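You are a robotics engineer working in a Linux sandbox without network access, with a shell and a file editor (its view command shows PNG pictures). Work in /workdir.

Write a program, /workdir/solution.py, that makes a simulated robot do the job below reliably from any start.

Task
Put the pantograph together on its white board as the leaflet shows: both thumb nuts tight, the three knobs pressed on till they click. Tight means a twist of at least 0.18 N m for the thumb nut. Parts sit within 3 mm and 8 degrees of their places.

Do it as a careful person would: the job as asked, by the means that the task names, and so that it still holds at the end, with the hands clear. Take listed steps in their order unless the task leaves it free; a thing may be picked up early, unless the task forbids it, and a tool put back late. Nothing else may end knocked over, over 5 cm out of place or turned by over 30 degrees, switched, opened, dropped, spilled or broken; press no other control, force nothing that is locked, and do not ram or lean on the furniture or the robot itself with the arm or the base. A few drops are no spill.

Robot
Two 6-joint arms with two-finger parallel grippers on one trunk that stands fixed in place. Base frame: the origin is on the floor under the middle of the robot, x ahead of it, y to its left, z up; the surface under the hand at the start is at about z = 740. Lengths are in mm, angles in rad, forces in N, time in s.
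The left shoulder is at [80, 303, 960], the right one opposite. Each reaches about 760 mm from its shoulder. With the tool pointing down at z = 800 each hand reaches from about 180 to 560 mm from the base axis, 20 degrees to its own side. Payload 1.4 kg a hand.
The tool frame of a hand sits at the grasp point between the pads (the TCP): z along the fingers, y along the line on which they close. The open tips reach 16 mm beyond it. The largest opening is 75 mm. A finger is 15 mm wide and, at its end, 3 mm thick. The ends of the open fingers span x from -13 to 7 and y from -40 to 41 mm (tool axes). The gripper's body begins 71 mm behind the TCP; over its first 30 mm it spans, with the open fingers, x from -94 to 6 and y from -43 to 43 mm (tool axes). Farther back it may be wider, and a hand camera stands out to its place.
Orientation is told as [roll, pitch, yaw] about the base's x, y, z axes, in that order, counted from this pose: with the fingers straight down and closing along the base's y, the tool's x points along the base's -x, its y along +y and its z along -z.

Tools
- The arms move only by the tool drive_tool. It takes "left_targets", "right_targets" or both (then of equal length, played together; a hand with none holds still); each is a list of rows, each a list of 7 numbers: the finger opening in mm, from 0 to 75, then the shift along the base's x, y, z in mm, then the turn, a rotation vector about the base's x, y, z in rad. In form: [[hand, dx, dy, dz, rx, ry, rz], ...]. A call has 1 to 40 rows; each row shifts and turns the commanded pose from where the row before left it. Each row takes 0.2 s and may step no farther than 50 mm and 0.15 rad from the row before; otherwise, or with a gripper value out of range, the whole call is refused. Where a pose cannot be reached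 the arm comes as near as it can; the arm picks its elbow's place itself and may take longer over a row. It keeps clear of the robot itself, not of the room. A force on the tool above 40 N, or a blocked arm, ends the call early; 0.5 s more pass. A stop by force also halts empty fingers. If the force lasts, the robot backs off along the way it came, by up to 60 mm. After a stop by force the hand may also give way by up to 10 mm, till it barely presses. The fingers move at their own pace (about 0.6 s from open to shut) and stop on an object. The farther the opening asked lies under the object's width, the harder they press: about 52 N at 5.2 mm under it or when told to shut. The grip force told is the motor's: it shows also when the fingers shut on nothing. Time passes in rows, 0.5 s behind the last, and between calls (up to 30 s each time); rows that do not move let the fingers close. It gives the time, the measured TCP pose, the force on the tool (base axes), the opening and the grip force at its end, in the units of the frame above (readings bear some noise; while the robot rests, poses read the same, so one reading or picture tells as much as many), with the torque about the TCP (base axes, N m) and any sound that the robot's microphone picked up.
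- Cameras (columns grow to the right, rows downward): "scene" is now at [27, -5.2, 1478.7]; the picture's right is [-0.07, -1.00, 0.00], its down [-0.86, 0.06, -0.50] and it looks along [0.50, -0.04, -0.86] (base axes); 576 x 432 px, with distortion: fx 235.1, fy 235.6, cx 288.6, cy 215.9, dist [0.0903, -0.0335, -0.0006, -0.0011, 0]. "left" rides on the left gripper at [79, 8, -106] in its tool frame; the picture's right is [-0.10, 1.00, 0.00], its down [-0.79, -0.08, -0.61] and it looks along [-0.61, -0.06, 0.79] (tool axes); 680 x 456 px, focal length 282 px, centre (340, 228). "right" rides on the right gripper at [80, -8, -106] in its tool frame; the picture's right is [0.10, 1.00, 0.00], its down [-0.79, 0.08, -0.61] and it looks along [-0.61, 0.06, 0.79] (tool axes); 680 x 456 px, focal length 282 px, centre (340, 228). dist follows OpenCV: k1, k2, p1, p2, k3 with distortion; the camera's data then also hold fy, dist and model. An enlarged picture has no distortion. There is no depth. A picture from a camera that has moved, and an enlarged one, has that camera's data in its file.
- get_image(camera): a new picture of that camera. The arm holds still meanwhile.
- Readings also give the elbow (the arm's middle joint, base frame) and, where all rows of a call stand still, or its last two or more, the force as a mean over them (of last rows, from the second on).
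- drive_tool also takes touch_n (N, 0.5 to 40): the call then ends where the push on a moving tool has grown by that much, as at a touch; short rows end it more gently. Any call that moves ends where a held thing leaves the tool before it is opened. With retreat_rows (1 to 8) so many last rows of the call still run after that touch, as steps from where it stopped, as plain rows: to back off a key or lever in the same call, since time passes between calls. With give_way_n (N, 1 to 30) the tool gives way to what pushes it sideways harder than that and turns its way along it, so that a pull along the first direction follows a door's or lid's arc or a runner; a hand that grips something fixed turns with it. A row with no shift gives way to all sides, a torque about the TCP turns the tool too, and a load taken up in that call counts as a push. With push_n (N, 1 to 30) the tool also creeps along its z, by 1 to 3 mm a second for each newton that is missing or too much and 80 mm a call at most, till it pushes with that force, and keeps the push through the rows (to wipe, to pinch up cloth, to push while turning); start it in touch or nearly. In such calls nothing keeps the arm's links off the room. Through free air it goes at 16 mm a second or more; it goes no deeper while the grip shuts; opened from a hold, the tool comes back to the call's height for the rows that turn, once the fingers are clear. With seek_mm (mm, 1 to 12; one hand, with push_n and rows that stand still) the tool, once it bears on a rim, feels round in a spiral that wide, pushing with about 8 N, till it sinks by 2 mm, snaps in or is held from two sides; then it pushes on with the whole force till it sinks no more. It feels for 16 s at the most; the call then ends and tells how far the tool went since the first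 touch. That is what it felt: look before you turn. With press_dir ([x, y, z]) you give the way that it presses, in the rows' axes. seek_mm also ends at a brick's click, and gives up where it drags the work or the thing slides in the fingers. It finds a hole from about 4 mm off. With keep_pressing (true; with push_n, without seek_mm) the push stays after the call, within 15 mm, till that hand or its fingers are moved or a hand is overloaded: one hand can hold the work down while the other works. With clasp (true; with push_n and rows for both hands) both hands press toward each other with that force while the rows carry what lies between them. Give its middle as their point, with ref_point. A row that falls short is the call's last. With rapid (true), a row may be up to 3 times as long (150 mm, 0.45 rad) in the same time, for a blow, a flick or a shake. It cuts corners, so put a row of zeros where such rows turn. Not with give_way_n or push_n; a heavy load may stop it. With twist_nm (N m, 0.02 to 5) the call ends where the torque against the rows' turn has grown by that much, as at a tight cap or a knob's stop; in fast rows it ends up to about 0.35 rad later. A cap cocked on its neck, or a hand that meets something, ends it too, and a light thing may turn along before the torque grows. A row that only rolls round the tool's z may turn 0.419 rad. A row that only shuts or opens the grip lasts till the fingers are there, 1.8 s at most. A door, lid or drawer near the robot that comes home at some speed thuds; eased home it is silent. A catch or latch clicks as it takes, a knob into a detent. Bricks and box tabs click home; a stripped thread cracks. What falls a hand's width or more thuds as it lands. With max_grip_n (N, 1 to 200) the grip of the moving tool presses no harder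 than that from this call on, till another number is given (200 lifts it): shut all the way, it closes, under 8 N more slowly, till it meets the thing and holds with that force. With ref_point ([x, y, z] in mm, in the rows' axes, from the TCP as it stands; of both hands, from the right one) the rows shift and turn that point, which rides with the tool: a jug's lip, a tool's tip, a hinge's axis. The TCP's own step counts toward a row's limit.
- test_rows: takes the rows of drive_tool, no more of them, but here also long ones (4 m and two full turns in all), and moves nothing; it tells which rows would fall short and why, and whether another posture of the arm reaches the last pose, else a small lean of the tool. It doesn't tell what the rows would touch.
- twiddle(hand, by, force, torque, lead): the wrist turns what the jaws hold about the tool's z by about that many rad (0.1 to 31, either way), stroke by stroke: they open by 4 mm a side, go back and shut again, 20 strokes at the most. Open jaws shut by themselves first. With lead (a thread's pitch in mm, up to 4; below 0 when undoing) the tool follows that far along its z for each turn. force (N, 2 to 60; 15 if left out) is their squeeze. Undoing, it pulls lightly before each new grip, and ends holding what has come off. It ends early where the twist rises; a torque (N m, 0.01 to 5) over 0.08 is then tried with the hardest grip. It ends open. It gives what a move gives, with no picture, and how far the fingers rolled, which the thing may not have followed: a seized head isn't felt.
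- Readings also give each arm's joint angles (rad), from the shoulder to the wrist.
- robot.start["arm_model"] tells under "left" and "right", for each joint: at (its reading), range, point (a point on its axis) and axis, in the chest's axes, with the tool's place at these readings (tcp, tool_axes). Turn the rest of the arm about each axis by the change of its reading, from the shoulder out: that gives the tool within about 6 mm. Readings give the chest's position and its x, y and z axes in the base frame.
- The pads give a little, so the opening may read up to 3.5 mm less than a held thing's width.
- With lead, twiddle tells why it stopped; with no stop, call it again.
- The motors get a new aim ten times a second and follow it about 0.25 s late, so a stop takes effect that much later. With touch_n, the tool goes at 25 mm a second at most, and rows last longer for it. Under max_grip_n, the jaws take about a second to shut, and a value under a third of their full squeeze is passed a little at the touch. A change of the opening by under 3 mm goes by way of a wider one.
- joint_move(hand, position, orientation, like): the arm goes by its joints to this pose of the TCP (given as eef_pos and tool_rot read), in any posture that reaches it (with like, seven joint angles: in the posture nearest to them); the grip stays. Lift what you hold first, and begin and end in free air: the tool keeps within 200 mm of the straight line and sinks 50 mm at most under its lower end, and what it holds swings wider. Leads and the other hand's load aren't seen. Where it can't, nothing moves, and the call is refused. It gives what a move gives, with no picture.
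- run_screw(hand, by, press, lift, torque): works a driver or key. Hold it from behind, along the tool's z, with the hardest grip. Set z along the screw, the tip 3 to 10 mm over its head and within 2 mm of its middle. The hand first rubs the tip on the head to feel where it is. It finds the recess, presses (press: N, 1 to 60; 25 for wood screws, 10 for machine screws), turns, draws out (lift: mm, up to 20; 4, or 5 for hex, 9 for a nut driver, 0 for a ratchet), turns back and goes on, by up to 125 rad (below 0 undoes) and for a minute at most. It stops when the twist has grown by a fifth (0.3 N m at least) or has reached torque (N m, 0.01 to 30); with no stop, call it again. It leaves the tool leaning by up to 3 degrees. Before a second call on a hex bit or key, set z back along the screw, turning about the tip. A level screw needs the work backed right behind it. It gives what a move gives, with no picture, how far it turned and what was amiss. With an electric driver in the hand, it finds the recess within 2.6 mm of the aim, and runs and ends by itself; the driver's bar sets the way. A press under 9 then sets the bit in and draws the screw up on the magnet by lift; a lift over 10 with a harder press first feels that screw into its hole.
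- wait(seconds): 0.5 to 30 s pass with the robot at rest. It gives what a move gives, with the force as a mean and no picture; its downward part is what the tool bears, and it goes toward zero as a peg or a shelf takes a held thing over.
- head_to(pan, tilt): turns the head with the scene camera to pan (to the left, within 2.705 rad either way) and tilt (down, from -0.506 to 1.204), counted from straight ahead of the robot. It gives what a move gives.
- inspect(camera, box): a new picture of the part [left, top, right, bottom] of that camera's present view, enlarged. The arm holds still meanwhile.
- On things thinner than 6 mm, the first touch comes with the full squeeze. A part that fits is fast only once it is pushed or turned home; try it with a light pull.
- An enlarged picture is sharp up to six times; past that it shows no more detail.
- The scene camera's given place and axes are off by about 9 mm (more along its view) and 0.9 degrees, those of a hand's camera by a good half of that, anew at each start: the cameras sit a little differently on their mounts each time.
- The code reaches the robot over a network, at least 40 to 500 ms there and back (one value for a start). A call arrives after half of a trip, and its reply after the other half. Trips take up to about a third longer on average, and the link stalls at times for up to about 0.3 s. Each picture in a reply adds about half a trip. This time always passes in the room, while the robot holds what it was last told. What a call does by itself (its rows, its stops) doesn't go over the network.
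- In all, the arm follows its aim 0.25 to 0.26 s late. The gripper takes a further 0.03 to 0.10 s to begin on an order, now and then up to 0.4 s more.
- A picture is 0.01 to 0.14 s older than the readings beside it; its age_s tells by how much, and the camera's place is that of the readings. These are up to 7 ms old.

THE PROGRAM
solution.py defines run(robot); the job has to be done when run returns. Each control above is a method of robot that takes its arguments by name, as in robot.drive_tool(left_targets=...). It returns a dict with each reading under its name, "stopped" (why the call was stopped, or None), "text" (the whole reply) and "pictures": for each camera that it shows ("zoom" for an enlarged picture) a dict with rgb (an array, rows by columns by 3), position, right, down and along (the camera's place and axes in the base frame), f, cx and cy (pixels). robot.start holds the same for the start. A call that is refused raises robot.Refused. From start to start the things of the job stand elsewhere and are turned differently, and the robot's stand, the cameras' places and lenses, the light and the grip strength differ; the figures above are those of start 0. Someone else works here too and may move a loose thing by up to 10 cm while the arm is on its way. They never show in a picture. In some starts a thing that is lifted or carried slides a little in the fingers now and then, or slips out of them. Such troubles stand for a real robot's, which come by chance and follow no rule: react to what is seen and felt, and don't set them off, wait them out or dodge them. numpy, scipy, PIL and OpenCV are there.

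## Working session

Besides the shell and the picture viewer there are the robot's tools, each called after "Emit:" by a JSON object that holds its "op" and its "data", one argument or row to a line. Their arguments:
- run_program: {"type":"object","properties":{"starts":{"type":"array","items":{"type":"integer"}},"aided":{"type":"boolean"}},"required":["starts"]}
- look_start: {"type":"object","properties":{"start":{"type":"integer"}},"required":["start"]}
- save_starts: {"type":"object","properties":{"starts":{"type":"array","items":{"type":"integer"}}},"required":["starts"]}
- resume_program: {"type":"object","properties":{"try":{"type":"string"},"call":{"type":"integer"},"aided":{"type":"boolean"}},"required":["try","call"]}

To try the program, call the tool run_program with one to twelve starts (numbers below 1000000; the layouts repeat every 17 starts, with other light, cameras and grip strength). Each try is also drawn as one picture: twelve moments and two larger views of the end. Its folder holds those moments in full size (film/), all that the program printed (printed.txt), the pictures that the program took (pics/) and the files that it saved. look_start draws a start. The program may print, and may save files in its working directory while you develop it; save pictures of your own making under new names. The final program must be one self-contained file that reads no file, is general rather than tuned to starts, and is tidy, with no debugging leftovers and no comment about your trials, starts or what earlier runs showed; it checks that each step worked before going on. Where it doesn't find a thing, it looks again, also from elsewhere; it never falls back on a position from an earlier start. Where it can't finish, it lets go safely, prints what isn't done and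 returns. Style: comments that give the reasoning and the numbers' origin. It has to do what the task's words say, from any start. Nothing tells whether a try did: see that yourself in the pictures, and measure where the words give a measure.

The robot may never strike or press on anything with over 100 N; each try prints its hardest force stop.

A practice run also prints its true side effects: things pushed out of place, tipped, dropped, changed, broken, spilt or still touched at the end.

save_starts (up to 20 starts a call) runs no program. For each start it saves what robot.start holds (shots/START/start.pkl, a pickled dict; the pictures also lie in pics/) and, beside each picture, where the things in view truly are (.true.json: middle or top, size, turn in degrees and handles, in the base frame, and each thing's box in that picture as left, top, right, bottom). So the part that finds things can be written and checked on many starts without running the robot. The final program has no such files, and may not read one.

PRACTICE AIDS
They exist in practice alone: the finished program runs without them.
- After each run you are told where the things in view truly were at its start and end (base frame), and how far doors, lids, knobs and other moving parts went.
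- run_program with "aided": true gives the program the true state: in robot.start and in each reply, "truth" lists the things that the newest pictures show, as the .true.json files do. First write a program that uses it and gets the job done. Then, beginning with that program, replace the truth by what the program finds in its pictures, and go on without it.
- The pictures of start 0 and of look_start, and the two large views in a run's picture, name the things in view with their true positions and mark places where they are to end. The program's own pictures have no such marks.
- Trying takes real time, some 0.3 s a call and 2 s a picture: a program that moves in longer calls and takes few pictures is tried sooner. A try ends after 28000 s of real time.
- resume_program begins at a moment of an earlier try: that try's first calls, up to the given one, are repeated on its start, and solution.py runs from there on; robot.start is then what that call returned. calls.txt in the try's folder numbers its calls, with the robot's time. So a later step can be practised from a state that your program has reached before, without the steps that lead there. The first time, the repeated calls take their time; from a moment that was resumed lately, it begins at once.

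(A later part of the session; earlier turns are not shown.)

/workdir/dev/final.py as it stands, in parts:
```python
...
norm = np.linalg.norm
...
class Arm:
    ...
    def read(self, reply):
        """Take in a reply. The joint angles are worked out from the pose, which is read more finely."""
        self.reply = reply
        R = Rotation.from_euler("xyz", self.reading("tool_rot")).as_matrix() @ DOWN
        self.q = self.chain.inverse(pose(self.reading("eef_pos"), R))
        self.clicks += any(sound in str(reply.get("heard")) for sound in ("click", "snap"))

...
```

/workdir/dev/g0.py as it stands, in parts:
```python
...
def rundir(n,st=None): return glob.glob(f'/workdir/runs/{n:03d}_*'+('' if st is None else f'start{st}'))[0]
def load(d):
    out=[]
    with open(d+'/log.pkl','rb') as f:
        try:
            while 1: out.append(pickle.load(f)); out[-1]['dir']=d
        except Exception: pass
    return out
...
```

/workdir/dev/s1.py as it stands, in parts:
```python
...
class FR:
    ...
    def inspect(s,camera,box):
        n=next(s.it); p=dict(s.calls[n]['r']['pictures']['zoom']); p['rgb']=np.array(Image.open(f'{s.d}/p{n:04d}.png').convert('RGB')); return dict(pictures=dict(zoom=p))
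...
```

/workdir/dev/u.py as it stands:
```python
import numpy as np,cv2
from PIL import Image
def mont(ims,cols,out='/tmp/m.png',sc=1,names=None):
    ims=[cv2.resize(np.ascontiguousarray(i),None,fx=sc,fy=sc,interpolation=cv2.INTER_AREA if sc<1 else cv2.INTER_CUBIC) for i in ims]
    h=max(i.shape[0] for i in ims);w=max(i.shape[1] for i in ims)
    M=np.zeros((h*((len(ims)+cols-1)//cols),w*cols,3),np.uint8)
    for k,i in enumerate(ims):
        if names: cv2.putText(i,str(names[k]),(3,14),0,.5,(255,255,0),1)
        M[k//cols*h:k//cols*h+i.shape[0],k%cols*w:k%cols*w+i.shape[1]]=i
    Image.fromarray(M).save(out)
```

View /workdir/runs/023_start114/film.png

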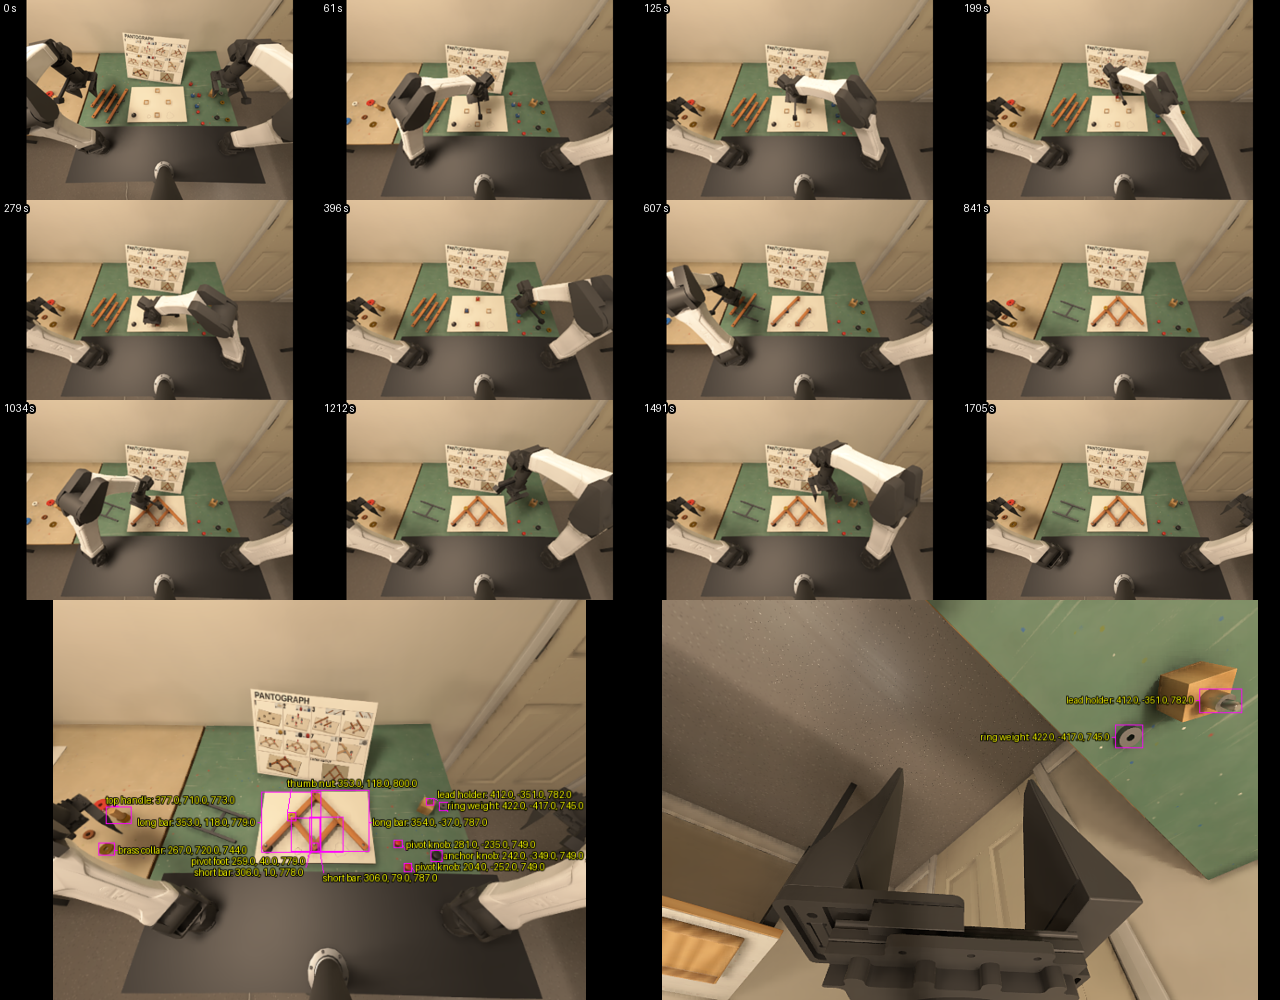

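```bash
cd /workdir/runs/023_start116; awk '{d=$2-p; p=$2; printf "%s:%s%.1f ", $1, substr($4,1,1), d}' calls.txt | tr ' ' '\n' | sed -n '430,810p' | tr '\n' ' ' | sed 's/[0-9]*[1-9]:d/ /g; s/  */ /g' | fold -w 4000
```

```text
430:d1.2 1.3 2.2 433:g0.1 434:i0.2 5.1 436:i0.1 437:i0.2 438:i0.1 439:i0.1 440:i0.1 441:i0.2 11.0 443:g0.1 444:i0.1 4.8 446:g0.2 447:i0.2 1.9 1.7 450:d1.0 1.1 1.2 1.9 7.3 455:g0.1 1.3 1.0 0.8 0.8 460:d1.2 1.2 2.2 7.2 464:g0.1 465:i0.1 4.4 467:g0.1 468:i0.1 2.0 470:d1.6 1.0 0.8 1.1 1.2 1.8 6.5 477:g0.1 478:i0.2 1.1 480:d0.8 0.9 0.8 1.0 1.0 1.1 1.0 1.0 1.0 0.8 490:d0.7 1.2 1.2 2.3 494:g0.0 495:i0.3 8.0 497:g0.1 1.3 499:g0.0 500:d1.3 501:g0.1 1.2 503:g0.1 1.2 505:i0.2 1.6 1.4 0.8 1.7 510:d5.6 1.2 1.2 6.0 514:g0.1 1.2 516:g0.1 1.2 518:g0.1 1.3 520:g0.1 1.2 522:i0.2 1.2 0.8 0.8 1.2 5.7 1.2 1.2 530:d5.9 1.2 0.8 0.8 1.2 5.9 1.2 1.2 5.9 1.2 540:d0.8 0.8 1.2 5.8 1.2 1.2 5.9 1.2 1.0 1.2 550:d5.9 1.3 1.1 5.9 554:g0.1 1.3 556:g0.1 1.2 558:g0.1 1.2 560:g0.1 1.2 562:i0.3 1.3 0.8 0.8 0.8 1.2 5.7 1.1 570:d1.3 5.9 1.2 0.9 0.8 0.7 1.2 5.7 1.2 1.2 580:d5.9 1.2 0.8 1.0 0.8 1.2 5.7 1.1 1.2 5.9 590:d1.2 0.9 0.8 0.8 1.2 5.9 1.0 1.0 1.0 1.0 600:d1.0 1.2 1.2 2.3 604:g0.1 605:i0.2 5.8 607:i0.1 608:i0.1 609:i0.1 610:i0.1 611:i0.2 612:i0.1 7.8 614:g0.1 615:i0.1 4.7 617:g0.0 618:i0.2 1.5 620:d1.2 0.8 0.8 1.2 1.2 1.8 7.7 627:g0.1 628:i0.3 1.0 630:d0.8 1.0 1.0 1.0 1.0 1.0 1.0 0.8 0.8 0.8 640:d1.2 1.2 2.2 643:g0.1 644:i0.2 8.3 646:g0.0 1.3 648:g0.1 1.2 650:g0.1 1.2 652:g0.1 1.2 654:i0.2 1.7 1.6 1.0 1.2 5.7 660:d1.2 1.2 5.9 663:g0.0 1.3 665:g0.1 1.2 667:g0.1 1.2 669:g0.1 670:d1.3 671:i0.2 1.4 1.0 0.8 1.2 5.7 1.2 1.1 5.9 680:d1.0 1.0 0.8 1.2 5.6 1.2 1.2 5.9 1.0 1.0 690:d0.9 1.2 5.9 1.2 1.2 5.9 1.1 1.0 0.8 1.2 700:d5.7 1.2 1.2 5.8 704:g0.1 1.3 706:g0.1 1.2 708:g0.1 1.2 710:g0.1 1.2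 712:i0.2 1.3 1.0 1.7 5.6 1.2 1.2 5.8 720:d1.0 1.1 1.2 5.8 1.2 1.2 5.9 1.2 0.9 1.2 730:d6.1 1.2 1.2 5.9 1.0 0.9 1.2 5.9 1.2 1.2 740:d5.8 741:g0.3 1.2 743:g0.1 1.2 745:g0.1 1.2 747:g0.1 1.2 749:i0.2 750:d1.4 1.0 1.2 5.8 1.2 1.2 5.8 1.2 0.8 1.2 760:d8.5 1.1 1.2 6.0 1.2 1.0 1.2 1.0 1.0 1.0 770:d1.0 1.0 1.1 1.2 2.3 775:g0.0 1.3 777:g0.0 1.3 779:g0.0 780:d1.2 781:g0.1 1.3 783:i0.1 7.2 785:i0.0 786:i0.1 787:i0.2 788:i0.1 789:i0.1 790:i0.1 7.7 792:g0.2 793:i0.1 4.5 795:g0.1 796:i0.1 1.7 1.2 1.0 800:d1.2 1.2 1.8 8.2 804:g0.1 805:i0.2 3.7 807:g0.1 808:i0.1 3.7 810:g0.1 
```

```bash
cd /workdir/dev; python3 - <<'E'
from g0 import *
for r in (21,22):
  for d in sorted(glob.glob(f'/workdir/runs/0{r}*')):
    L=load(d); tr=[e for e in L if e['what']=='final'][-1]['truth']
    print(d[-3:],[(t['centre'][2],t['foot_top_z'],t['tilt']) for t in tr if t['name']=='thumb nut'],[(t['centre'][2],round(t['yaw']%90),t['foot_top_z']) for t in tr if t['name']=='threaded foot'])
E
```

```text
t18 [(800.0, [792.0, 808.0], 0), (800.0, [792.0, 808.0], 0)] [(779.0, 88, [754.0, 804.0]), (779.0, 87, [754.0, 804.0])]
t22 [(800.0, [792.0, 808.0], 0), (800.0, [792.0, 808.0], 0)] [(779.0, 87, [754.0, 804.0]), (779.0, 88, [754.0, 804.0])]
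t23 [(800.0, [792.0, 808.0], 0), (800.0, [792.0, 808.0], 0)] [(779.0, 87, [754.0, 804.0]), (779.0, 88, [754.0, 804.0])]
t29 [(800.0, [792.0, 808.0], 0), (800.0, [792.0, 808.0], 0)] [(779.0, 88, [754.0, 804.0]), (779.0, 87, [754.0, 804.0])]
t33 [(800.0, [792.0, 808.0], 0), (800.0, [792.0, 808.0], 0)] [(779.0, 88, [754.0, 804.0]), (779.0, 87, [754.0, 804.0])]
t34 [(800.0, [792.0, 808.0], 0), (800.0, [792.0, 808.0], 0)] [(779.0, 88, [754.0, 804.0]), (779.0, 87, [754.0, 804.0])]
t37 [(800.0, [792.0, 808.0], 0), (800.0, [792.0, 808.0], 0)] [(779.0, 87, [754.0, 804.0]), (779.0, 88, [754.0, 804.0])]
t41 [(800.0, [792.0, 808.0], 0), (800.0, [792.0, 808.0], 0)] [(779.0, 88, [754.0, 804.0]), (779.0, 88, [754.0, 804.0])]
t42 [(800.0, [792.0, 808.0], 0), (800.0, [792.0, 808.0], 0)] [(779.0, 88, [754.0, 804.0]), (779.0, 88, [754.0, 804.0])]
t44 [(800.0, [792.0, 808.0], 0), (800.0, [792.0, 808.0], 0)] [(779.0, 87, [754.0, 804.0]), (779.0, 87, [754.0, 804.0])]
t47 [(800.0, [792.0, 808.0], 0), (800.0, [792.0, 808.0], 0)] [(779.0, 87, [754.0, 804.0]), (779.0, 88, [754.0, 804.0])]
t49 [(800.0, [792.0, 808.0], 0), (800.0, [792.0, 808.0], 0)] [(779.0, 88, [754.0, 804.0]), (779.0, 87, [754.0, 804.0])]
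100 [(800.0, [792.0, 808.0], 0), (800.0, [792.0, 808.0], 0)] [(779.0, 88, [754.0, 804.0]), (779.0, 87, [754.0, 804.0])]
101 [(800.0, [792.0, 808.0], 0), (800.0, [792.0, 808.0], 0)] [(779.0, 88, [754.0, 804.0]), (779.0, 0, [754.0, 804.0])]
102 [(800.0, [792.0, 808.0], 0), (800.0, [792.0, 808.0], 0)] [(779.0, 88, [754.0, 804.0]), (779.0, 87, [754.0, 804.0])]
103 [(800.0, [792.0, 808.0], 0), (800.0, [792.0, 808.0], 0)] [(779.0, 88, [754.0, 804.0]), (779.0, 88, [754.0, 804.0])]
104 [(800.0, [792.0, 808.0], 0), (800.0, [792.0, 808.0], 0)] [(779.0, 88, [754.0, 804.0]), (779.0, 88, [754.0, 804.0])]
105 [(800.0, [792.0, 808.0], 0), (800.0, [792.0, 808.0], 0)] [(779.0, 87, [754.0, 804.0]), (779.0, 88, [754.0, 804.0])]
106 [(800.0, [792.0, 808.0], 0), (800.0, [792.0, 808.0], 0)] [(779.0, 88, [754.0, 804.0]), (779.0, 87, [754.0, 804.0])]
107 [(800.0, [792.0, 808.0], 0), (800.0, [792.0, 808.0], 0)] [(779.0, 87, [754.0, 804.0]), (779.0, 88, [754.0, 804.0])]
108 [(800.0, [792.0, 808.0], 0), (800.0, [792.0, 808.0], 0)] [(779.0, 87, [754.0, 804.0]), (779.0, 88, [754.0, 804.0])]
109 [(800.0, [792.0, 808.0], 0), (800.0, [792.0, 808.0], 0)] [(779.0, 87, [754.0, 804.0]), (779.0, 88, [754.0, 804.0])]
110 [(800.0, [792.0, 808.0], 0), (800.0, [792.0, 808.0], 0)] [(779.0, 87, [754.0, 804.0]), (779.0, 88, [754.0, 804.0])]
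111 [(800.0, [792.0, 808.0], 0), (800.0, [792.0, 808.0], 0)] [(779.0, 88, [754.0, 804.0]), (779.0, 87, [754.0, 804.0])]
```

```bash
cd /workdir/runs/023_start116; ls pics | grep -E '^(56[02]|60[45]|78[13]|50[35]).*png'; cd /workdir/dev; python3 - <<'E'
from u import mont
import glob,numpy as np
from PIL import Image
fs=[glob.glob(f'/workdir/runs/023_start116/pics/{n}_*.png')[0] for n in (560,562,604,605,781,783)]
mont([np.array(Image.open(f).convert('RGB')) for f in fs],2,'/tmp/m.png',.9,[f.split('/')[-1] for f in fs])
E
```

```text
605_right.pngTraceback (most recent call last):
  File "<stdin>", line 4, in <module>
IndexError: list index out of range
```

View /tmp/m.png

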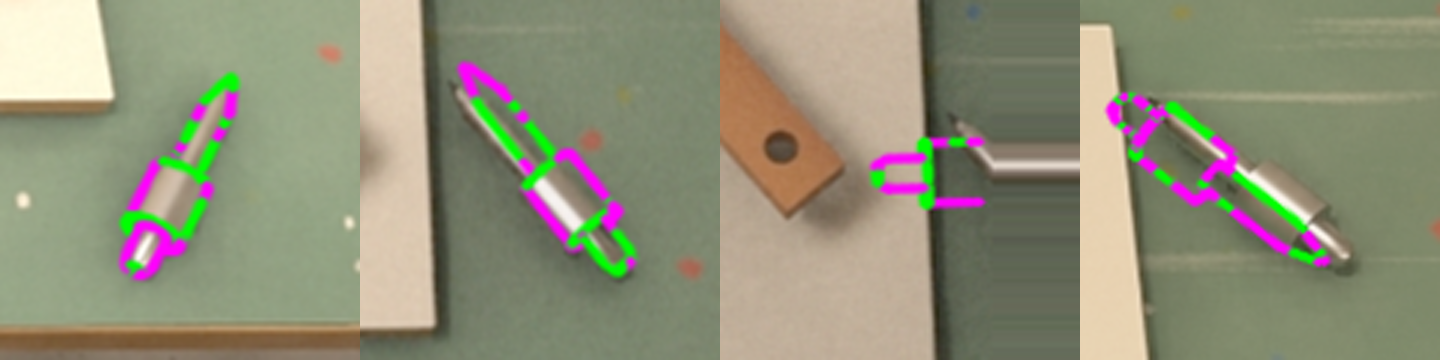

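```bash
cd /workdir/runs/023_start116; ls pics | grep png | sort -n | tr '\n' ' ' | sed 's/.png//g' | cut -c1200-3200; cat pics/605_right.json
```

```text
_left 360_zoom 362_left 363_zoom 372_left 373_zoom 377_left 378_zoom 400_left 401_zoom 403_zoom 404_zoom 405_zoom 406_zoom 407_zoom 408_zoom 411_left 412_zoom 414_left 415_zoom 424_left 437_right 438_zoom 440_right 441_zoom 450_right 451_zoom 453_right 454_zoom 473_right 474_zoom 476_zoom 477_zoom 478_zoom 479_zoom 480_zoom 481_zoom 484_right 485_zoom 487_right 488_zoom 496_right 506_right 507_zoom 509_right 510_zoom 519_right 520_zoom 536_right 537_zoom 540_right 542_right 544_right 546_right 548_zoom 557_right 559_right 561_right 563_right 565_zoom 599_right 601_right 603_right 605_right 607_zoom 651_right 652_zoom 654_zoom 655_zoom 656_zoom 657_zoom 658_zoom 659_zoom 661_right 662_zoom 664_right 665_zoom 674_right 675_zoom 691_right 692_zoom 694_right 696_right 698_right 700_right 702_zoom 711_right 713_right 715_right 717_right 719_zoom 754_right 756_right 758_right 760_right 762_zoom 792_right 794_right 796_right 798_right 800_zoom 827_right 829_right 831_right 833_right 835_zoom 837_zoom 838_zoom 839_zoom 840_zoom 841_zoom 842_zoom 844_right 845_zoom 847_right 848_zoom 856_right 857_zoom 860_right 861_zoom 863_right 864_zoom 866_right 868_right 870_right 872_right 873_zoom 885_right 886_zoom 888_zoom 889_zoom 890_zoom 891_zoom 892_zoom 893_zoom 895_right 896_zoom 898_right 899_zoom 907_right 908_zoom 910_right 911_zoom 926_right 927_zoom 929_zoom 930_zoom 931_zoom 932_zoom 933_zoom 934_zoom 936_right 937_zoom 939_right 940_zoom 949_right 950_zoom 952_right 953_zoom 964_right 965_zoom 967_zoom 968_zoom 969_zoom 970_zoom 971_zoom 972_zoom 975_right 976_zoom 978_right 979_zoom 990_right 991_zoom 993_right 994_zoom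 1014_right 1015_zoom 1017_zoom 1018_zoom 1019_zoom 1020_zoom 1021_zoom 1022_zoom 1024_right 1025_zoom 1027_right 1028_zoom 1038_right 1039_zoom 1041_right 1042_zoom 1060_right 1061_zoom 1063_zoom 1064_zoom 1065_zoom 1066_zoom 1067_zoom 1068_zoom 
{"position": [441.7, -30.3, 918.6], "right": [-0.4632, -0.8858, -0.0289], "down": [-0.5983, 0.2886, 0.7475], "along": [-0.6538, 0.3635, -0.6637], "f": 282.3, "cx": 340.0, "cy": 228.0, "age_s": 0.028}
```

```bash
cd /workdir/dev; python3 - <<'E'
from u import mont
import glob,numpy as np
from PIL import Image
fs=[glob.glob(f'/workdir/runs/023_start116/pics/{n}_*.png')[0] for n in (605,607,651,652,833,835)]
mont([np.array(Image.open(f).convert('RGB')) for f in fs],2,'/tmp/m.png',.9,[f.split('/')[-1] for f in fs])
E
cat ../runs/023_start116/pics/651_right.json
```

```text
{"position": [250.2, 22.0, 921.8], "right": [0.0081, 0.9986, -0.052], "down": [0.6089, 0.0363, 0.7924], "along": [0.7931, -0.038, -0.6078], "f": 282.3, "cx": 340.0, "cy": 228.0, "age_s": 0.03}
```

View /tmp/m.png

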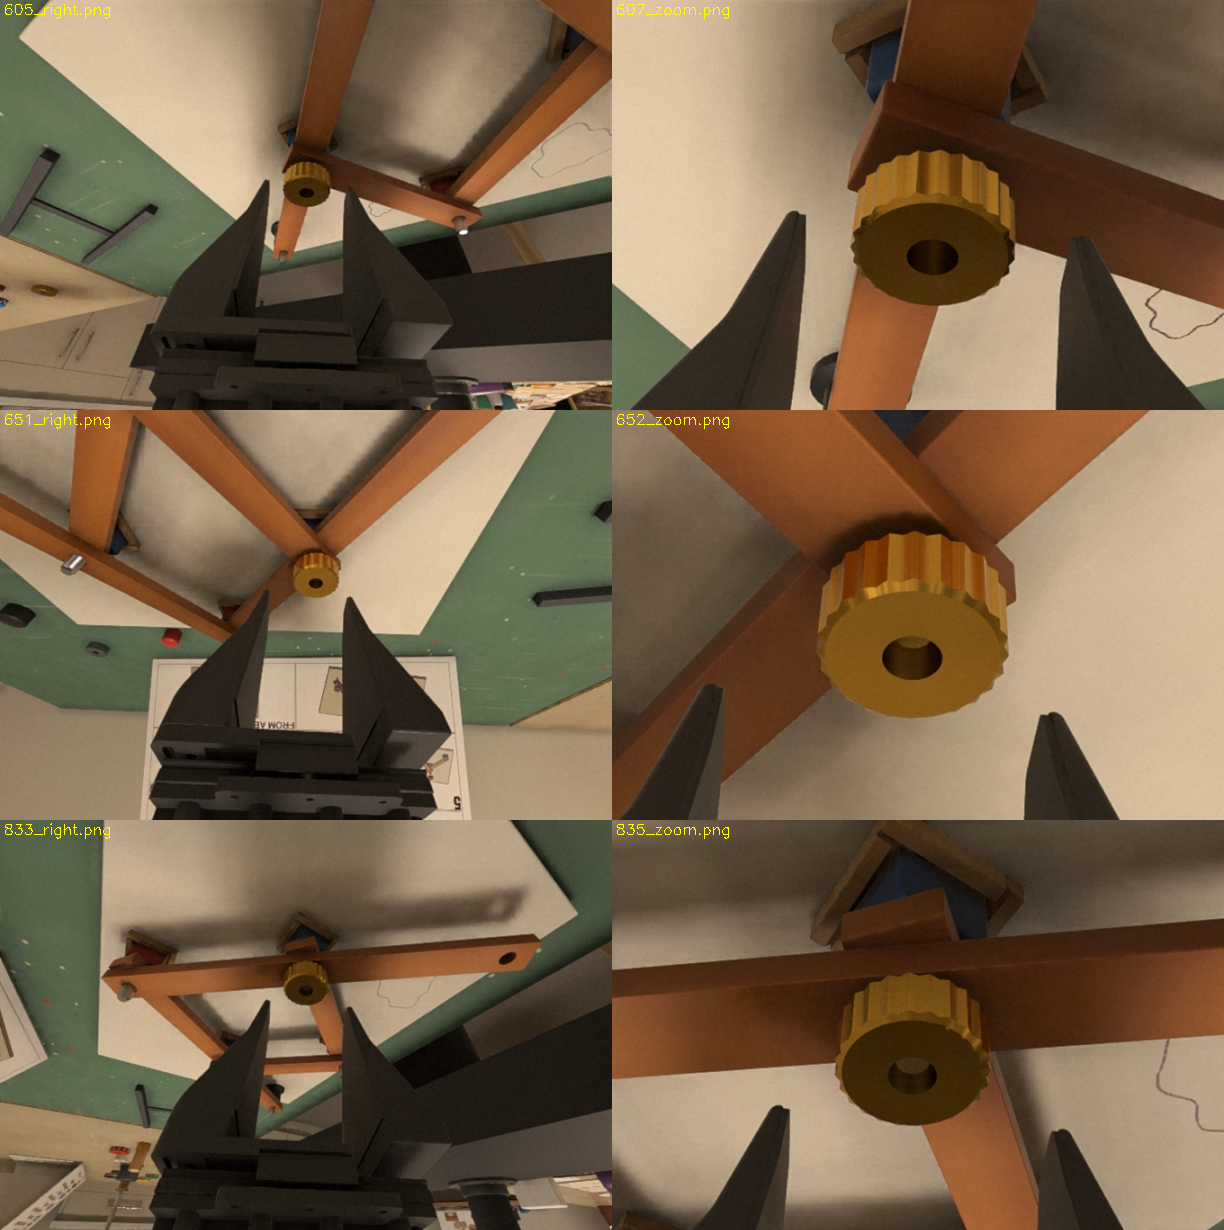

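```bash
cd /workdir/dev; cat > n2.py <<'E'
import sys,glob,re,numpy as np
vec=lambda s:[np.array([float(x) for x in m.split()]) for m in re.findall(r'\[([-\d. e+]+)\]',s)]
for r in sys.argv[1:]:
  for d in sorted(glob.glob(f'/workdir/runs/0{r}_*')):
    S=None
    for l in open(d+'/log.txt'):
        if 'TIGHTEN' in l: S=[]; h=l.split()[3:]; Z=[]; tw=''
        if '  twist' in l: tw='*'
        if '] stroke' in l: v=vec(l); S.append(f'{v[0][2]:.0f}{tw}' + (f'({v[2][2]:.0f})' if v[2][2]>11 and not tw else '')); tw=''
        if 'nut z' in l: Z.append(float(vec(l)[-1][2]))
        if 'STATE' in l and S: print(d[-3:],h[0][0],*h[1:],len(S),' '.join(S).replace('-0','0'),Z); S=None
E
python3 n2.py 21 22; python3 - <<'E'
from g0 import *
for s in (111,102):
  L=load(rundir(22,s)); last=None
  for e in L:
    if e['what']=='call' and e['r'].get('truth') and 540<e['n']+(s==102)*80<730:
        t=[(t['name'][:4],t['centre'][2],t['yaw']) for t in e['r']['truth'] if t['name'] in('thumb nut','threaded foot') and t['centre'][1]>0]
        if t and t!=last: print(s,e['n'],t); last=t
E
```

```text
t18 l 0.22 26 12 0 -1 -2 0 -1 -2 0 1 -3 0 -1* -1* [8.4, 5.5, 2.4]
t18 r 0.46 18 17 -3 -7 -2 -2 -2 -1 0 0 0 0 0 3 0 0 -2 -1 1* [8.0, 6.1, 4.3, 2.6]
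t22 l 0.22 26 11 -1 -1 0 -1 0 -1 -2 0 -1 0 0* [8.0, 5.2, 2.5]
t22 r 0.22 26 12 -1 0 0 -1 -3 -1 -3 -2(13) -1 -1 -1* 0* [7.0, 4.1, 1.5]
t23 l 0.22 26 12 -2 0 1 -4 0 -3 0 0 0 0 0(25) -1* [7.7, 4.9, 2.1]
t23 r 0.22 26 12 0 0 -2 -1 -1 -1 -2 -3 -1 0 -1* 0* [7.3, 4.6, 1.5]
t29 l 0.22 26 11 -1 0 -2 0 0 0 0 0 0 0 0* [7.9, 5.0, 2.1]
t29 r 0.22 26 12 0 0 1 -2 0 -2 0 0 -2 1 0* 0* [7.1, 4.3, 1.4]
t33 l 0.22 26 12 -4 -2 -1 -1 -2 -1 -1 -1 0 -2 -1* -1* [7.8, 5.1, 2.1]
t33 r 0.22 26 12 1 0 0 -1 0 -1 -1 0 0 0 -1(15) 0* [6.8, 4.2, 1.3]
t34 r 0.22 26 12 0 -1 -4 -2 -1 0 -2 0 -1 -2 -4 -1* [7.7, 4.8, 2.1]
t34 r 0.22 26 12 -1 0 0 -1 -2 0 -2 0 -1 -2 -2* -1* [7.1, 4.5, 1.7]
t37 r 0.22 26 12 -2 0 -2 -1 0 0 -2 1 -2 -2 -2* 0* [7.1, 4.2, 1.5]
t37 r 0.22 26 12 -2 0 0 -1 -3 -1 -1 -2 -2 -3 -2(20) -1* [6.8, 4.4, 1.5]
t41 l 0.22 26 11 -1 0 -1 0 0 0 -1 0 -1 0 -1* [8.1, 5.1, 2.2]
t41 r 0.22 26 12 -2 -1 0 0 -1 -2 0 -2 -4 0 -3* -2* [7.4, 4.7, 1.8]
t42 r 0.22 26 11 -1 0 -1 -2 1 0 0 1 -1 0 -2* [7.7, 4.7, 1.7]
t42 r 0.22 26 11 0 0 0 0 0 -1 -1 -1 -1 0 0* [7.4, 4.3, 1.5]
t44 l 0.22 26 12 0 0 0 0 -2 0 -1 0 -2 0 0* 0* [8.1, 5.5, 2.7]
t44 r 0.22 26 12 -1 -2 -1 -2 -2 -1 0 -1 0 0 -1* 0* [7.2, 4.3, 1.7]
t47 l 0.22 26 12 0 0 1 -1 0 -2 0 1 0 0 1* 0* [8.2, 5.2, 2.6]
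t47 r 0.22 26 12 -3 0 -1 -1 -3 1 0 0 0 0 0* 0* [6.8, 4.1, 1.1]
t49 l 0.22 26 12 0 0 -1 -1 -2 -2 0 -2 -1 -3 -3* 0* [8.1, 5.3, 2.4]
t49 r 0.22 26 11 -1 -2 -3 -1 0 0 -1 -1 -2 1 0* [7.3, 4.4, 1.7]
100 l 0.22 26 11 -1 1 -1 0 0 1 -2 0 1 0 -1* [8.0, 5.4, 2.6]
100 r 0.22 26 11 -1 0 -1 -2 0 -1 -2 1 0 -2 -1* [7.0, 4.4, 1.4]
101 l 0.22 26 12 0 -1 0 0 -1 -2 -2 -3 -1 0 0* -4* [7.8, 4.9, 2.1]
101 r 0.22 26 12 -2 -3 -1 -1 0 0 0 0 0 0 0* 0* [6.9, 4.1, 1.4]
102 r 0.22 26 12 -2 -2 0 0 0 -2 0 -1 0 -1 -2* -2* [7.6, 5.0, 1.8]
102 r 0.22 26 11 0 0 0 0 -1 0 0 0 0 -1 -1* [7.1, 4.2, 1.8]
103 l 0.22 26 11 0 0 0 0 -1 0 0 0 -1 -1 0* [8.2, 5.0, 2.6]
103 r 0.5 18 17 -5 -1 0 0 -2 0 -3 1 -2 1 -1 0 0 1 0 -2 1* [8.3, 6.4, 4.5, 2.5]
104 l 0.22 26 12 -2 -1 -2 -3 -2 0 -2 0 0 -1 0* 0* [8.3, 5.5, 2.7]
104 r 0.22 26 11 -2 0 -1 -2 0 -1 1 -3 -1 -3 1* [7.1, 4.3, 1.4]
105 r 0.22 26 11 -2 -2 1 -2 -1 0 0 -2 0 0 1* [7.4, 4.5, 1.5]
105 r 0.22 26 12 -1 0 0 -1 0 0 0 1 0 -1 0* 0* [7.2, 4.5, 1.6]
106 r 0.22 26 12 -1 0 0 -2 -4 0 0 -2 0 -4 0* 1* [7.6, 4.5, 1.8]
106 r 0.22 26 12 -1 0 -1 -2 0 -1 0 0 -1 -1 -2* -1* [7.1, 4.5, 1.8]
107 l 0.22 26 11 0 -1 -1 0 0 -1 -3 0 0 -2 0* [7.7, 5.3, 2.4]
107 r 0.22 26 12 -3 0 -1 -1 0 -2 -1 1 -2 0 0* 0* [6.9, 4.1, 1.3]
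108 l 0.22 26 12 -3 0 0 -1 -1 -3 -1 -3 -1 0 -2* 0* [8.3, 5.4, 2.6]
108 r 0.22 26 12 -1 -3 -1 0 0 -1 0 -2 -2 0 0* 0* [7.2, 4.5, 1.8]
109 l 0.22 26 11 0 0 0 0 -1 0 0 0 -1 1 -1* [7.3, 4.6, 1.8]
109 r 0.22 26 11 0 1 0 -2 1 0 1 -3 0 0 -1* [7.0, 4.4, 1.6]
110 r 0.22 26 11 0 0 -1 0 -1 -1 0 0 0 -2 -1* [7.2, 4.5, 1.5]
110 r 0.22 26 11 0 1 -2 0 0 -1 -2 1 0 -1 0* [7.0, 4.5, 1.5]
111 r 0.22 26 12 -4 -4 -2 -1 0 -1 0 0 0 -4* 0* -2* [7.3, 4.4, 1.7]
111 r 0.22 26 12 0 -1 -2 -1 0 0 0 -2 0 -3 -3* -1* [7.1, 4.3, 1.7]
111 541 [('thre', 779.0, 90.0), ('thum', 807.0, 177.0)]
111 563 [('thre', 779.0, 87.0), ('thum', 807.0, -24.0)]
111 565 [('thre', 779.0, 87.0), ('thum', 807.0, -23.0)]
111 578 [('thre', 779.0, 89.0), ('thum', 807.0, -22.0)]
111 579 [('thre', 779.0, 87.0), ('thum', 806.0, 138.0)]
111 580 [('thre', 780.0, 87.0), ('thum', 807.0, 138.0)]
111 581 [('thre', 779.0, 88.0), ('thum', 806.0, 138.0)]
111 585 [('thre', 779.0, 88.0), ('thum', 806.0, 139.0)]
111 586 [('thre', 779.0, 87.0), ('thum', 806.0, -61.0)]
111 587 [('thre', 779.0, 87.0), ('thum', 806.0, -62.0)]
111 588 [('thre', 779.0, 88.0), ('thum', 805.0, -61.0)]
111 594 [('thre', 779.0, 87.0), ('thum', 805.0, 100.0)]
111 600 [('thre', 779.0, 89.0), ('thum', 805.0, 102.0)]
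111 601 [('thre', 779.0, 87.0), ('thum', 804.0, -98.0)]
111 610 [('thre', 779.0, 88.0), ('thum', 804.0, -98.0)]
111 611 [('thre', 779.0, 87.0), ('thum', 803.0, 63.0)]
111 617 [('thre', 779.0, 88.0), ('thum', 803.0, 63.0)]
111 618 [('thre', 779.0, 87.0), ('thum', 803.0, -137.0)]
111 620 [('thre', 779.0, 87.0), ('thum', 803.0, -136.0)]
111 625 [('thre', 779.0, 88.0), ('thum', 803.0, -136.0)]
111 626 [('thre', 779.0, 87.0), ('thum', 802.0, 24.0)]
111 628 [('thre', 779.0, 88.0), ('thum', 802.0, 24.0)]
111 632 [('thre', 779.0, 87.0), ('thum', 802.0, 24.0)]
111 633 [('thre', 779.0, 87.0), ('thum', 801.0, -176.0)]
111 635 [('thre', 779.0, 88.0), ('thum', 801.0, -176.0)]
111 648 [('thre', 779.0, 89.0), ('thum', 801.0, -174.0)]
111 649 [('thre', 779.0, 88.0), ('thum', 801.0, -8.0)]
111 650 [('thre', 779.0, 87.0), ('thum', 801.0, -9.0)]
111 651 [('thre', 779.0, 87.0), ('thum', 801.0, -12.0)]
111 652 [('thre', 779.0, 87.0), ('thum', 801.0, -16.0)]
111 653 [('thre', 779.0, 87.0), ('thum', 801.0, -20.0)]
111 654 [('thre', 779.0, 87.0), ('thum', 801.0, -19.0)]
111 655 [('thre', 779.0, 87.0), ('thum', 800.0, -19.0)]
111 661 [('thre', 779.0, 90.0), ('thum', 800.0, -16.0)]
111 662 [('thre', 779.0, 88.0), ('thum', 800.0, 159.0)]
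111 663 [('thre', 779.0, 87.0), ('thum', 800.0, 158.0)]
111 664 [('thre', 779.0, 87.0), ('thum', 800.0, 155.0)]
111 665 [('thre', 779.0, 87.0), ('thum', 800.0, 152.0)]
111 666 [('thre', 779.0, 87.0), ('thum', 800.0, 150.0)]
111 667 [('thre', 779.0, 87.0), ('thum', 800.0, 147.0)]
111 668 [('thre', 779.0, 87.0), ('thum', 800.0, 145.0)]
111 676 [('thre', 779.0, 88.0), ('thum', 800.0, 145.0)]
111 677 [('thre', 779.0, 88.0), ('thum', 800.0, 55.0)]
111 678 [('thre', 779.0, 87.0), ('thum', 800.0, 54.0)]
111 679 [('thre', 779.0, 87.0), ('thum', 800.0, 51.0)]
111 680 [('thre', 779.0, 87.0), ('thum', 800.0, 50.0)]
102 461 [('thre', 779.0, 90.0), ('thum', 823.0, 131.0)]
102 464 [('thre', 779.0, 90.0), ('thum', 820.0, 131.0)]
102 465 [('thre', 779.0, 90.0), ('thum', 817.0, 131.0)]
102 466 [('thre', 779.0, 90.0), ('thum', 814.0, 131.0)]
102 467 [('thre', 779.0, 90.0), ('thum', 812.0, 131.0)]
102 471 [('thre', 779.0, 90.0), ('thum', 815.0, 131.0)]
102 474 [('thre', 779.0, 90.0), ('thum', 811.0, 131.0)]
102 475 [('thre', 779.0, 90.0), ('thum', 810.0, 131.0)]
102 476 [('thre', 779.0, 90.0), ('thum', 807.0, 131.0)]
102 481 [('thre', 779.0, 90.0), ('thum', 807.0, 130.0)]
102 498 [('thre', 779.0, 90.0), ('thum', 808.0, 131.0)]
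102 499 [('thre', 779.0, 87.0), ('thum', 807.0, -69.0)]
102 500 [('thre', 779.0, 87.0), ('thum', 807.0, -70.0)]
102 501 [('thre', 779.0, 88.0), ('thum', 807.0, -69.0)]
102 516 [('thre', 779.0, 87.0), ('thum', 806.0, 91.0)]
102 517 [('thre', 781.0, 87.0), ('thum', 808.0, 91.0)]
102 518 [('thre', 779.0, 89.0), ('thum', 806.0, 92.0)]
102 523 [('thre', 779.0, 90.0), ('thum', 806.0, 94.0)]
102 524 [('thre', 779.0, 87.0), ('thum', 806.0, -106.0)]
102 525 [('thre', 780.0, 87.0), ('thum', 806.0, -106.0)]
102 526 [('thre', 779.0, 88.0), ('thum', 805.0, -105.0)]
102 531 [('thre', 779.0, 89.0), ('thum', 805.0, -105.0)]
102 532 [('thre', 779.0, 87.0), ('thum', 805.0, 56.0)]
102 534 [('thre', 779.0, 88.0), ('thum', 805.0, 56.0)]
102 538 [('thre', 779.0, 89.0), ('thum', 805.0, 58.0)]
102 539 [('thre', 779.0, 87.0), ('thum', 804.0, -141.0)]
102 540 [('thre', 780.0, 87.0), ('thum', 805.0, -141.0)]
102 541 [('thre', 779.0, 88.0), ('thum', 804.0, -141.0)]
102 555 [('thre', 779.0, 89.0), ('thum', 804.0, -140.0)]
102 556 [('thre', 779.0, 87.0), ('thum', 804.0, 21.0)]
102 557 [('thre', 780.0, 87.0), ('thum', 804.0, 20.0)]
102 558 [('thre', 779.0, 89.0), ('thum', 803.0, 22.0)]
102 563 [('thre', 779.0, 87.0), ('thum', 803.0, -177.0)]
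102 564 [('thre', 781.0, 87.0), ('thum', 804.0, -177.0)]
102 565 [('thre', 779.0, 88.0), ('thum', 803.0, -177.0)]
102 572 [('thre', 779.0, 87.0), ('thum', 802.0, -16.0)]
102 578 [('thre', 779.0, 90.0), ('thum', 802.0, -14.0)]
102 579 [('thre', 779.0, 87.0), ('thum', 801.0, 146.0)]
102 581 [('thre', 779.0, 89.0), ('thum', 801.0, 147.0)]
102 595 [('thre', 779.0, 90.0), ('thum', 801.0, 148.0)]
102 596 [('thre', 779.0, 87.0), ('thum', 801.0, -51.0)]
102 598 [('thre', 779.0, 88.0), ('thum', 801.0, -51.0)]
102 603 [('thre', 779.0, 87.0), ('thum', 801.0, -51.0)]
102 604 [('thre', 779.0, 88.0), ('thum', 800.0, 148.0)]
102 605 [('thre', 779.0, 88.0), ('thum', 800.0, 146.0)]
102 606 [('thre', 779.0, 87.0), ('thum', 800.0, 143.0)]
102 607 [('thre', 779.0, 87.0), ('thum', 800.0, 139.0)]
102 608 [('thre', 779.0, 87.0), ('thum', 800.0, 136.0)]
102 609 [('thre', 779.0, 87.0), ('thum', 800.0, 132.0)]
102 610 [('thre', 779.0, 87.0), ('thum', 800.0, 129.0)]
102 611 [('thre', 779.0, 87.0), ('thum', 800.0, 126.0)]
102 612 [('thre', 779.0, 87.0), ('thum', 800.0, 122.0)]
102 613 [('thre', 779.0, 87.0), ('thum', 800.0, 119.0)]
102 614 [('thre', 779.0, 87.0), ('thum', 800.0, 115.0)]
102 615 [('thre', 779.0, 87.0), ('thum', 800.0, 112.0)]
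102 616 [('thre', 779.0, 87.0), ('thum', 800.0, 108.0)]
102 617 [('thre', 779.0, 87.0), ('thum', 800.0, 105.0)]
102 618 [('thre', 779.0, 87.0), ('thum', 800.0, 101.0)]
102 620 [('thre', 779.0, 87.0), ('thum', 800.0, 102.0)]
102 626 [('thre', 780.0, 88.0), ('thum', 801.0, 99.0)]
102 627 [('thre', 779.0, 87.0), ('thum', 800.0, 98.0)]
102 628 [('thre', 779.0, 87.0), ('thum', 800.0, 96.0)]
```

```bash
cd /workdir/dev; cat > n3.py <<'E'
from g0 import *
for r in sys.argv[1:]:
 for d in sorted(glob.glob(f'/workdir/runs/0{r}*')):
  L=[e for e in load(d) if e['what']=='call']; txt=open(d+'/log.txt').read().split('\n')
  marks=[(int(l.split()[0][1:]),'TIGHTEN' in l) for l in txt if 'TIGHTEN' in l or 'STATE' in l]
  out=[]
  for (a,t),(b,_) in zip(marks,marks[1:]+[(9999,0)]):
    if not t: continue
    C=[e for e in L if a<e['n']<b]; tw=[e for e in C if 'twist_nm' in e['args']]
    if not tw: continue
    side='left' if 'left_targets' in tw[0]['args'] else 'right'; p=np.array(tw[0]['r'][side+'_eef_pos'])
    Y=[]
    for e in C:
        g={t['name']:t for t in e['r'].get('truth') or [] if norm(np.array(t['centre'][:2])-p[:2])<30}
        if 'thumb nut' in g: Y.append((e['n'],g['thumb nut']['yaw'],e['r'][side+'_moment'][2]))
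    Y=np.array(Y); dy=(Y[:-1,1]-Y[1:,1]+30)%360-30; tot=np.r_[0,np.cumsum(dy)]
    out.append(f"{side[0]} {tot[-1]:.0f} "+' '.join(f'{t-tot[-1]:.0f}:{m*100:.0f}' for t,m in zip(tot,Y[:,2]) if m>.2)[-62:])
  print(d[-3:],' | '.join(out))
E
python3 n3.py 21 22
```

```text
Traceback (most recent call last):
  File "/workdir/dev/n3.py", line 15, in <module>
    if 'thumb nut' in g: Y.append((e['n'],g['thumb nut']['yaw'],e['r'][side+'_moment'][2]))
                                                                ~~~~~~^^^^^^^^^^^^^^^^
KeyError: 'left_moment'
```

```bash
cd /workdir/dev; sed -i "s/if 'thumb nut' in g:/if 'thumb nut' in g and e['name']=='drive_tool':/" n3.py; python3 n3.py 21 22
```

```text
t18 l 2193 -14:24 -11:24 -8:33 -5:25 -3:41 0:46 | r 2191 -8:29 -5:42 -2:43 1:53
t22 l 2192 -12:37 -9:26 -6:40 -3:43 1:57 | r 2190 -10:23 -7:25 -4:35 -1:43 -2:27 -2:24 -1:30 0:47
t23 l 2192 -17:25 -14:28 -11:24 -8:30 -5:45 -3:42 -1:45 -1:37 -1:36 0:48 | r 2192 -12:22 -8:37 -4:45 -2:43 1:49
t29 l 2188 -7:23 -4:27 -2:35 0:48 | r 2193 -13:24 -11:24 -10:26 -9:30 -3:43 0:61
t33 l 2194 -13:27 -10:30 -9:30 -8:33 -5:40 -2:45 0:49 | r 2194 -11:27 -9:28 -6:41 -3:42 -3:36 -2:29 -2:29 -2:44 0:51
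t34 r 2193 -3:45 0:59 | r 2195 -12:27 -8:32 -5:22 -3:44 0:49
t37 r 2193 -13:26 -10:28 -7:45 -4:41 -1:30 0:48 | r 2192 -11:21 -8:33 -5:42 -2:44 1:50
t41 l 2190 -12:21 -9:34 -6:44 -3:42 0:49 | r 2195 -12:27 -10:45 -7:38 -2:44 1:51
t42 r 2185 -7:27 -2:33 1:46 | r 2189 -9:36 -6:27 -2:40 1:46
t44 l 2194 -16:22 -13:30 -10:32 -7:36 -4:40 -1:28 0:53 | r 2194 -13:33 -10:26 -7:34 -4:37 -2:21 0:54
t47 l 2196 -15:36 -13:41 -10:33 -7:38 -5:44 -1:25 0:51 | r 2193 -7:33 -4:33 0:48
t49 l 2194 -12:28 -9:35 -6:43 -4:24 -2:44 0:52 | r 2191 -10:27 -7:33 -5:40 -2:43 0:52
100 l 2187 -8:21 -5:33 -2:37 0:46 | r 2191 -13:24 -10:24 -8:34 -5:36 -3:41 0:47
101 l 2194 -14:33 -11:28 -8:40 -5:29 0:51 | r 2189 -9:25 -6:26 0:47
102 r 2194 -2:26 0:64 | r 2189 -9:23 -6:29 -3:33 0:46
103 l 2191 -11:27 -8:42 -5:43 -2:35 1:46 | r 2193 -11:23 -9:28 -6:42 -3:41 0:56
104 l 2196 -19:25 -16:26 -13:29 -9:32 -7:45 -3:44 0:59 | r 2194 -15:32 -12:31 -9:32 -5:36 -2:44 0:52
105 r 2191 -14:25 -12:23 -8:26 -6:45 -3:38 -1:48 | r 2190 -8:29 -5:35 -2:37 0:22 0:49
106 r 2189 -9:21 -6:37 -3:31 0:23 -2:38 0:50 | r 2193 -12:35 -10:27 -7:35 0:21 1:51
107 l 2192 -12:32 -9:30 -6:36 -3:41 0:59 | r 2193 -11:25 -8:33 -5:35 -2:44 1:55
108 l 2193 -12:25 -9:30 -5:38 -1:24 1:50 | r 2195 -12:28 -9:36 -6:43 -3:44 -4:24 -4:36 -2:45 1:56
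109 l 2189 -8:26 -5:35 -2:34 0:46 | r 2195 -15:21 -12:33 -9:37 -7:38 -3:42 0:48
110 r 2193 -11:33 -8:34 -5:41 -2:43 1:46 | r 2193 -15:25 -13:34 -9:29 -7:37 -4:43 0:48
111 r 2287 -290:22 -105:37 -102:44 -100:26 -97:42 -95:42 0:45 0:69 | r 2196 -14:24 -11:21 -8:25 -5:36 -1:34 0:21 1:63
```

```bash
cd /workdir; cat > solution.py <<'E'
def run(robot):
    s = robot.start
    print({k: s[k] for k in s if k.startswith('right_')}, s['stopped'])
    r = robot.get_image(camera='right')
    print([t for t in r['truth'] if 'nut' in t['name'] or 'thre' in t['name'] or 'bar' in t['name']])
    robot.inspect(camera='right', box=[255, 140, 425, 254])
    robot.inspect(camera='scene', box=[220, 180, 340, 270])
E
```

```text
(no output)
```

Emit:
{"op": "resume_program", "data": {
  "try": "023_start116",
  "call": 599,
  "aided": true
}}

```text
start 116: the program ran to its end; ended at 947 s after 3 calls; force stops 0; side effects: pg nut0 is still touched; pg short1 is still touched; picture: runs/024_start116/film.png
truly, at the start (base frame, mm): threaded foot middle [364.0, -477.0, 765.0], turned 25.0 degrees; threaded foot middle [253.0, -502.0, 765.0], turned 130.0 degrees; pivot foot middle [246.0, -316.0, 765.0], turned 107.0 degrees; pivot foot middle [197.0, -447.0, 765.0], turned -5.0 degrees; long bar middle [381.0, 243.0, 756.0], turned 11.0 degrees; short bar middle [371.0, 294.0, 756.0], turned 11.0 degrees; long bar middle [361.0, 345.0, 756.0], turned 11.0 degrees; short bar middle [352.0, 396.0, 756.0], turned 11.0 degrees; lead holder middle [436.0, -418.0, 782.0], turned -84.0 degrees; ring weight middle [553.0, -284.0, 745.0], turned 82.0 degrees; thumb nut middle [199.0, -378.0, 748.0], turned 65.0 degrees; thumb nut middle [508.0, -458.0, 748.0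], turned -53.0 degrees; pivot knob middle [511.0, -159.0, 749.0], turned -171.0 degrees; pivot knob middle [313.0, -320.0, 749.0], turned -21.0 degrees; anchor knob middle [476.0, -327.0, 749.0], turned 106.0 degrees; pantograph board middle [347.0, -60.0, 767.0], turned -90.0 degrees
truly, at the end (base frame, mm): threaded foot middle [354.0, 18.0, 780.0], turned 88.0 degrees; threaded foot middle [350.0, -134.0, 781.0], turned -90.0 degrees; pivot foot middle [447.0, -60.0, 779.0], turned 90.0 degrees; pivot foot middle [257.0, -56.0, 781.0], turned 90.0 degrees; long bar middle [354.0, 18.0, 779.0], turned -39.0 degrees; short bar middle [303.0, -95.0, 783.0], turned -40.0 degrees; long bar middle [349.0, -133.0, 792.0], turned 37.0 degrees; short bar middle [305.0, -18.0, 790.0], turned 36.0 degrees; lead holder middle [436.0, -418.0, 782.0], turned -84.0 degrees; ring weight middle [553.0, -284.0, 745.0], turned 82.0 degrees; thumb nut middle [356.0, 18.0, 802.0], turned -179.0 degrees; thumb nut middle [508.0, -458.0, 748.0], turned -53.0 degrees; pivot knob middle [511.0, -159.0, 749.0], turned -171.0 degrees; pivot knob middle [313.0, -320.0, 749.0], turned -21.0 degrees; anchor knob middle [476.0, -327.0, 749.0], turned 106.0 degrees; pantograph board middle [347.0, -60.0, 767.0], turned -90.0 degrees
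{'right_eef_pos': [355.9, 19.4, 811.6], 'right_tool_rot': [-0.017, -0.253, -0.068], 'right_wrist_force': [0.5, -1.0, 1.2], 'right_moment': [-0.02, -0.13, 0.43], 'right_width': 25.9, 'right_finger_force': 60.1, 'right_joint angles': [0.826, 0.73, 0.0, 1.491, 0.775, 1.778, 0.881], 'right_elbow': [193.1, -155.9, 1156.9]} None
[{'name': 'threaded foot', 'centre': [354.0, 18.0, 780.0], 'size': [22.0, 22.0, 50.0], 'yaw': 88.0, 'tilt': 4, 'foot_top_z': [754.0, 805.0]}, {'name': 'threaded foot', 'centre': [350.0, -134.0, 781.0], 'size': [22.0, 22.0, 50.0], 'yaw': -90.0, 'tilt': 9, 'foot_top_z': [754.0, 808.0]}, {'name': 'long bar', 'centre': [354.0, 18.0, 779.0], 'size': [272.0, 20.0, 9.0], 'yaw': -39.0, 'tilt': 2, 'foot_top_z': [774.0, 784.0]}, {'name': 'short bar', 'centre': [303.0, -95.0, 783.0], 'size': [150.0, 20.0, 9.0], 'yaw': -40.0, 'tilt': 2, 'foot_top_z': [778.0, 788.0]}, {'name': 'long bar', 'centre': [349.0, -133.0, 792.0], 'size': [272.0, 20.0, 9.0], 'yaw': 37.0, 'tilt': 2, 'foot_top_z': [783.0, 800.0]}, {'name': 'short bar', 'centre': [305.0, -18.0, 790.0], 'size': [150.0, 20.0, 9.0], 'yaw': 36.0, 'tilt': 2, 'foot_top_z': [783.0, 797.0]}, {'name': 'thumb nut', 'centre': [356.0, 18.0, 802.0], 'size': [27.0, 27.0, 16.0], 'yaw': -179.0, 'tilt': 4, 'foot_top_z': [793.0, 811.0]}, {'name': 'thumb nut', 'centre': [508.0, -458.0, 748.0], 'size': [27.0, 27.0, 16.0], 'yaw': -53.0, 'tilt': 0, 'foot_top_z': [740.0, 756.0]}]
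```

```bash
cd /workdir/dev; cp final.py ../solution.py; ls ../runs/024_start116/pics | tail -8; python3 - <<'E'
from u import mont
import glob,numpy as np
from PIL import Image
fs=sorted(glob.glob('/workdir/runs/024_start116/pics/*.png'),key=lambda f:int(f.split('/')[-1].split('_')[0]))[-3:-1]
mont([np.array(Image.open(f).convert('RGB')) for f in fs],2,'/tmp/m.png',1,[f.split('/')[-1] for f in fs])
E
```

```text
649_right.json
649_right.png
650_zoom.json
650_zoom.png
651_zoom.json
651_zoom.png
```

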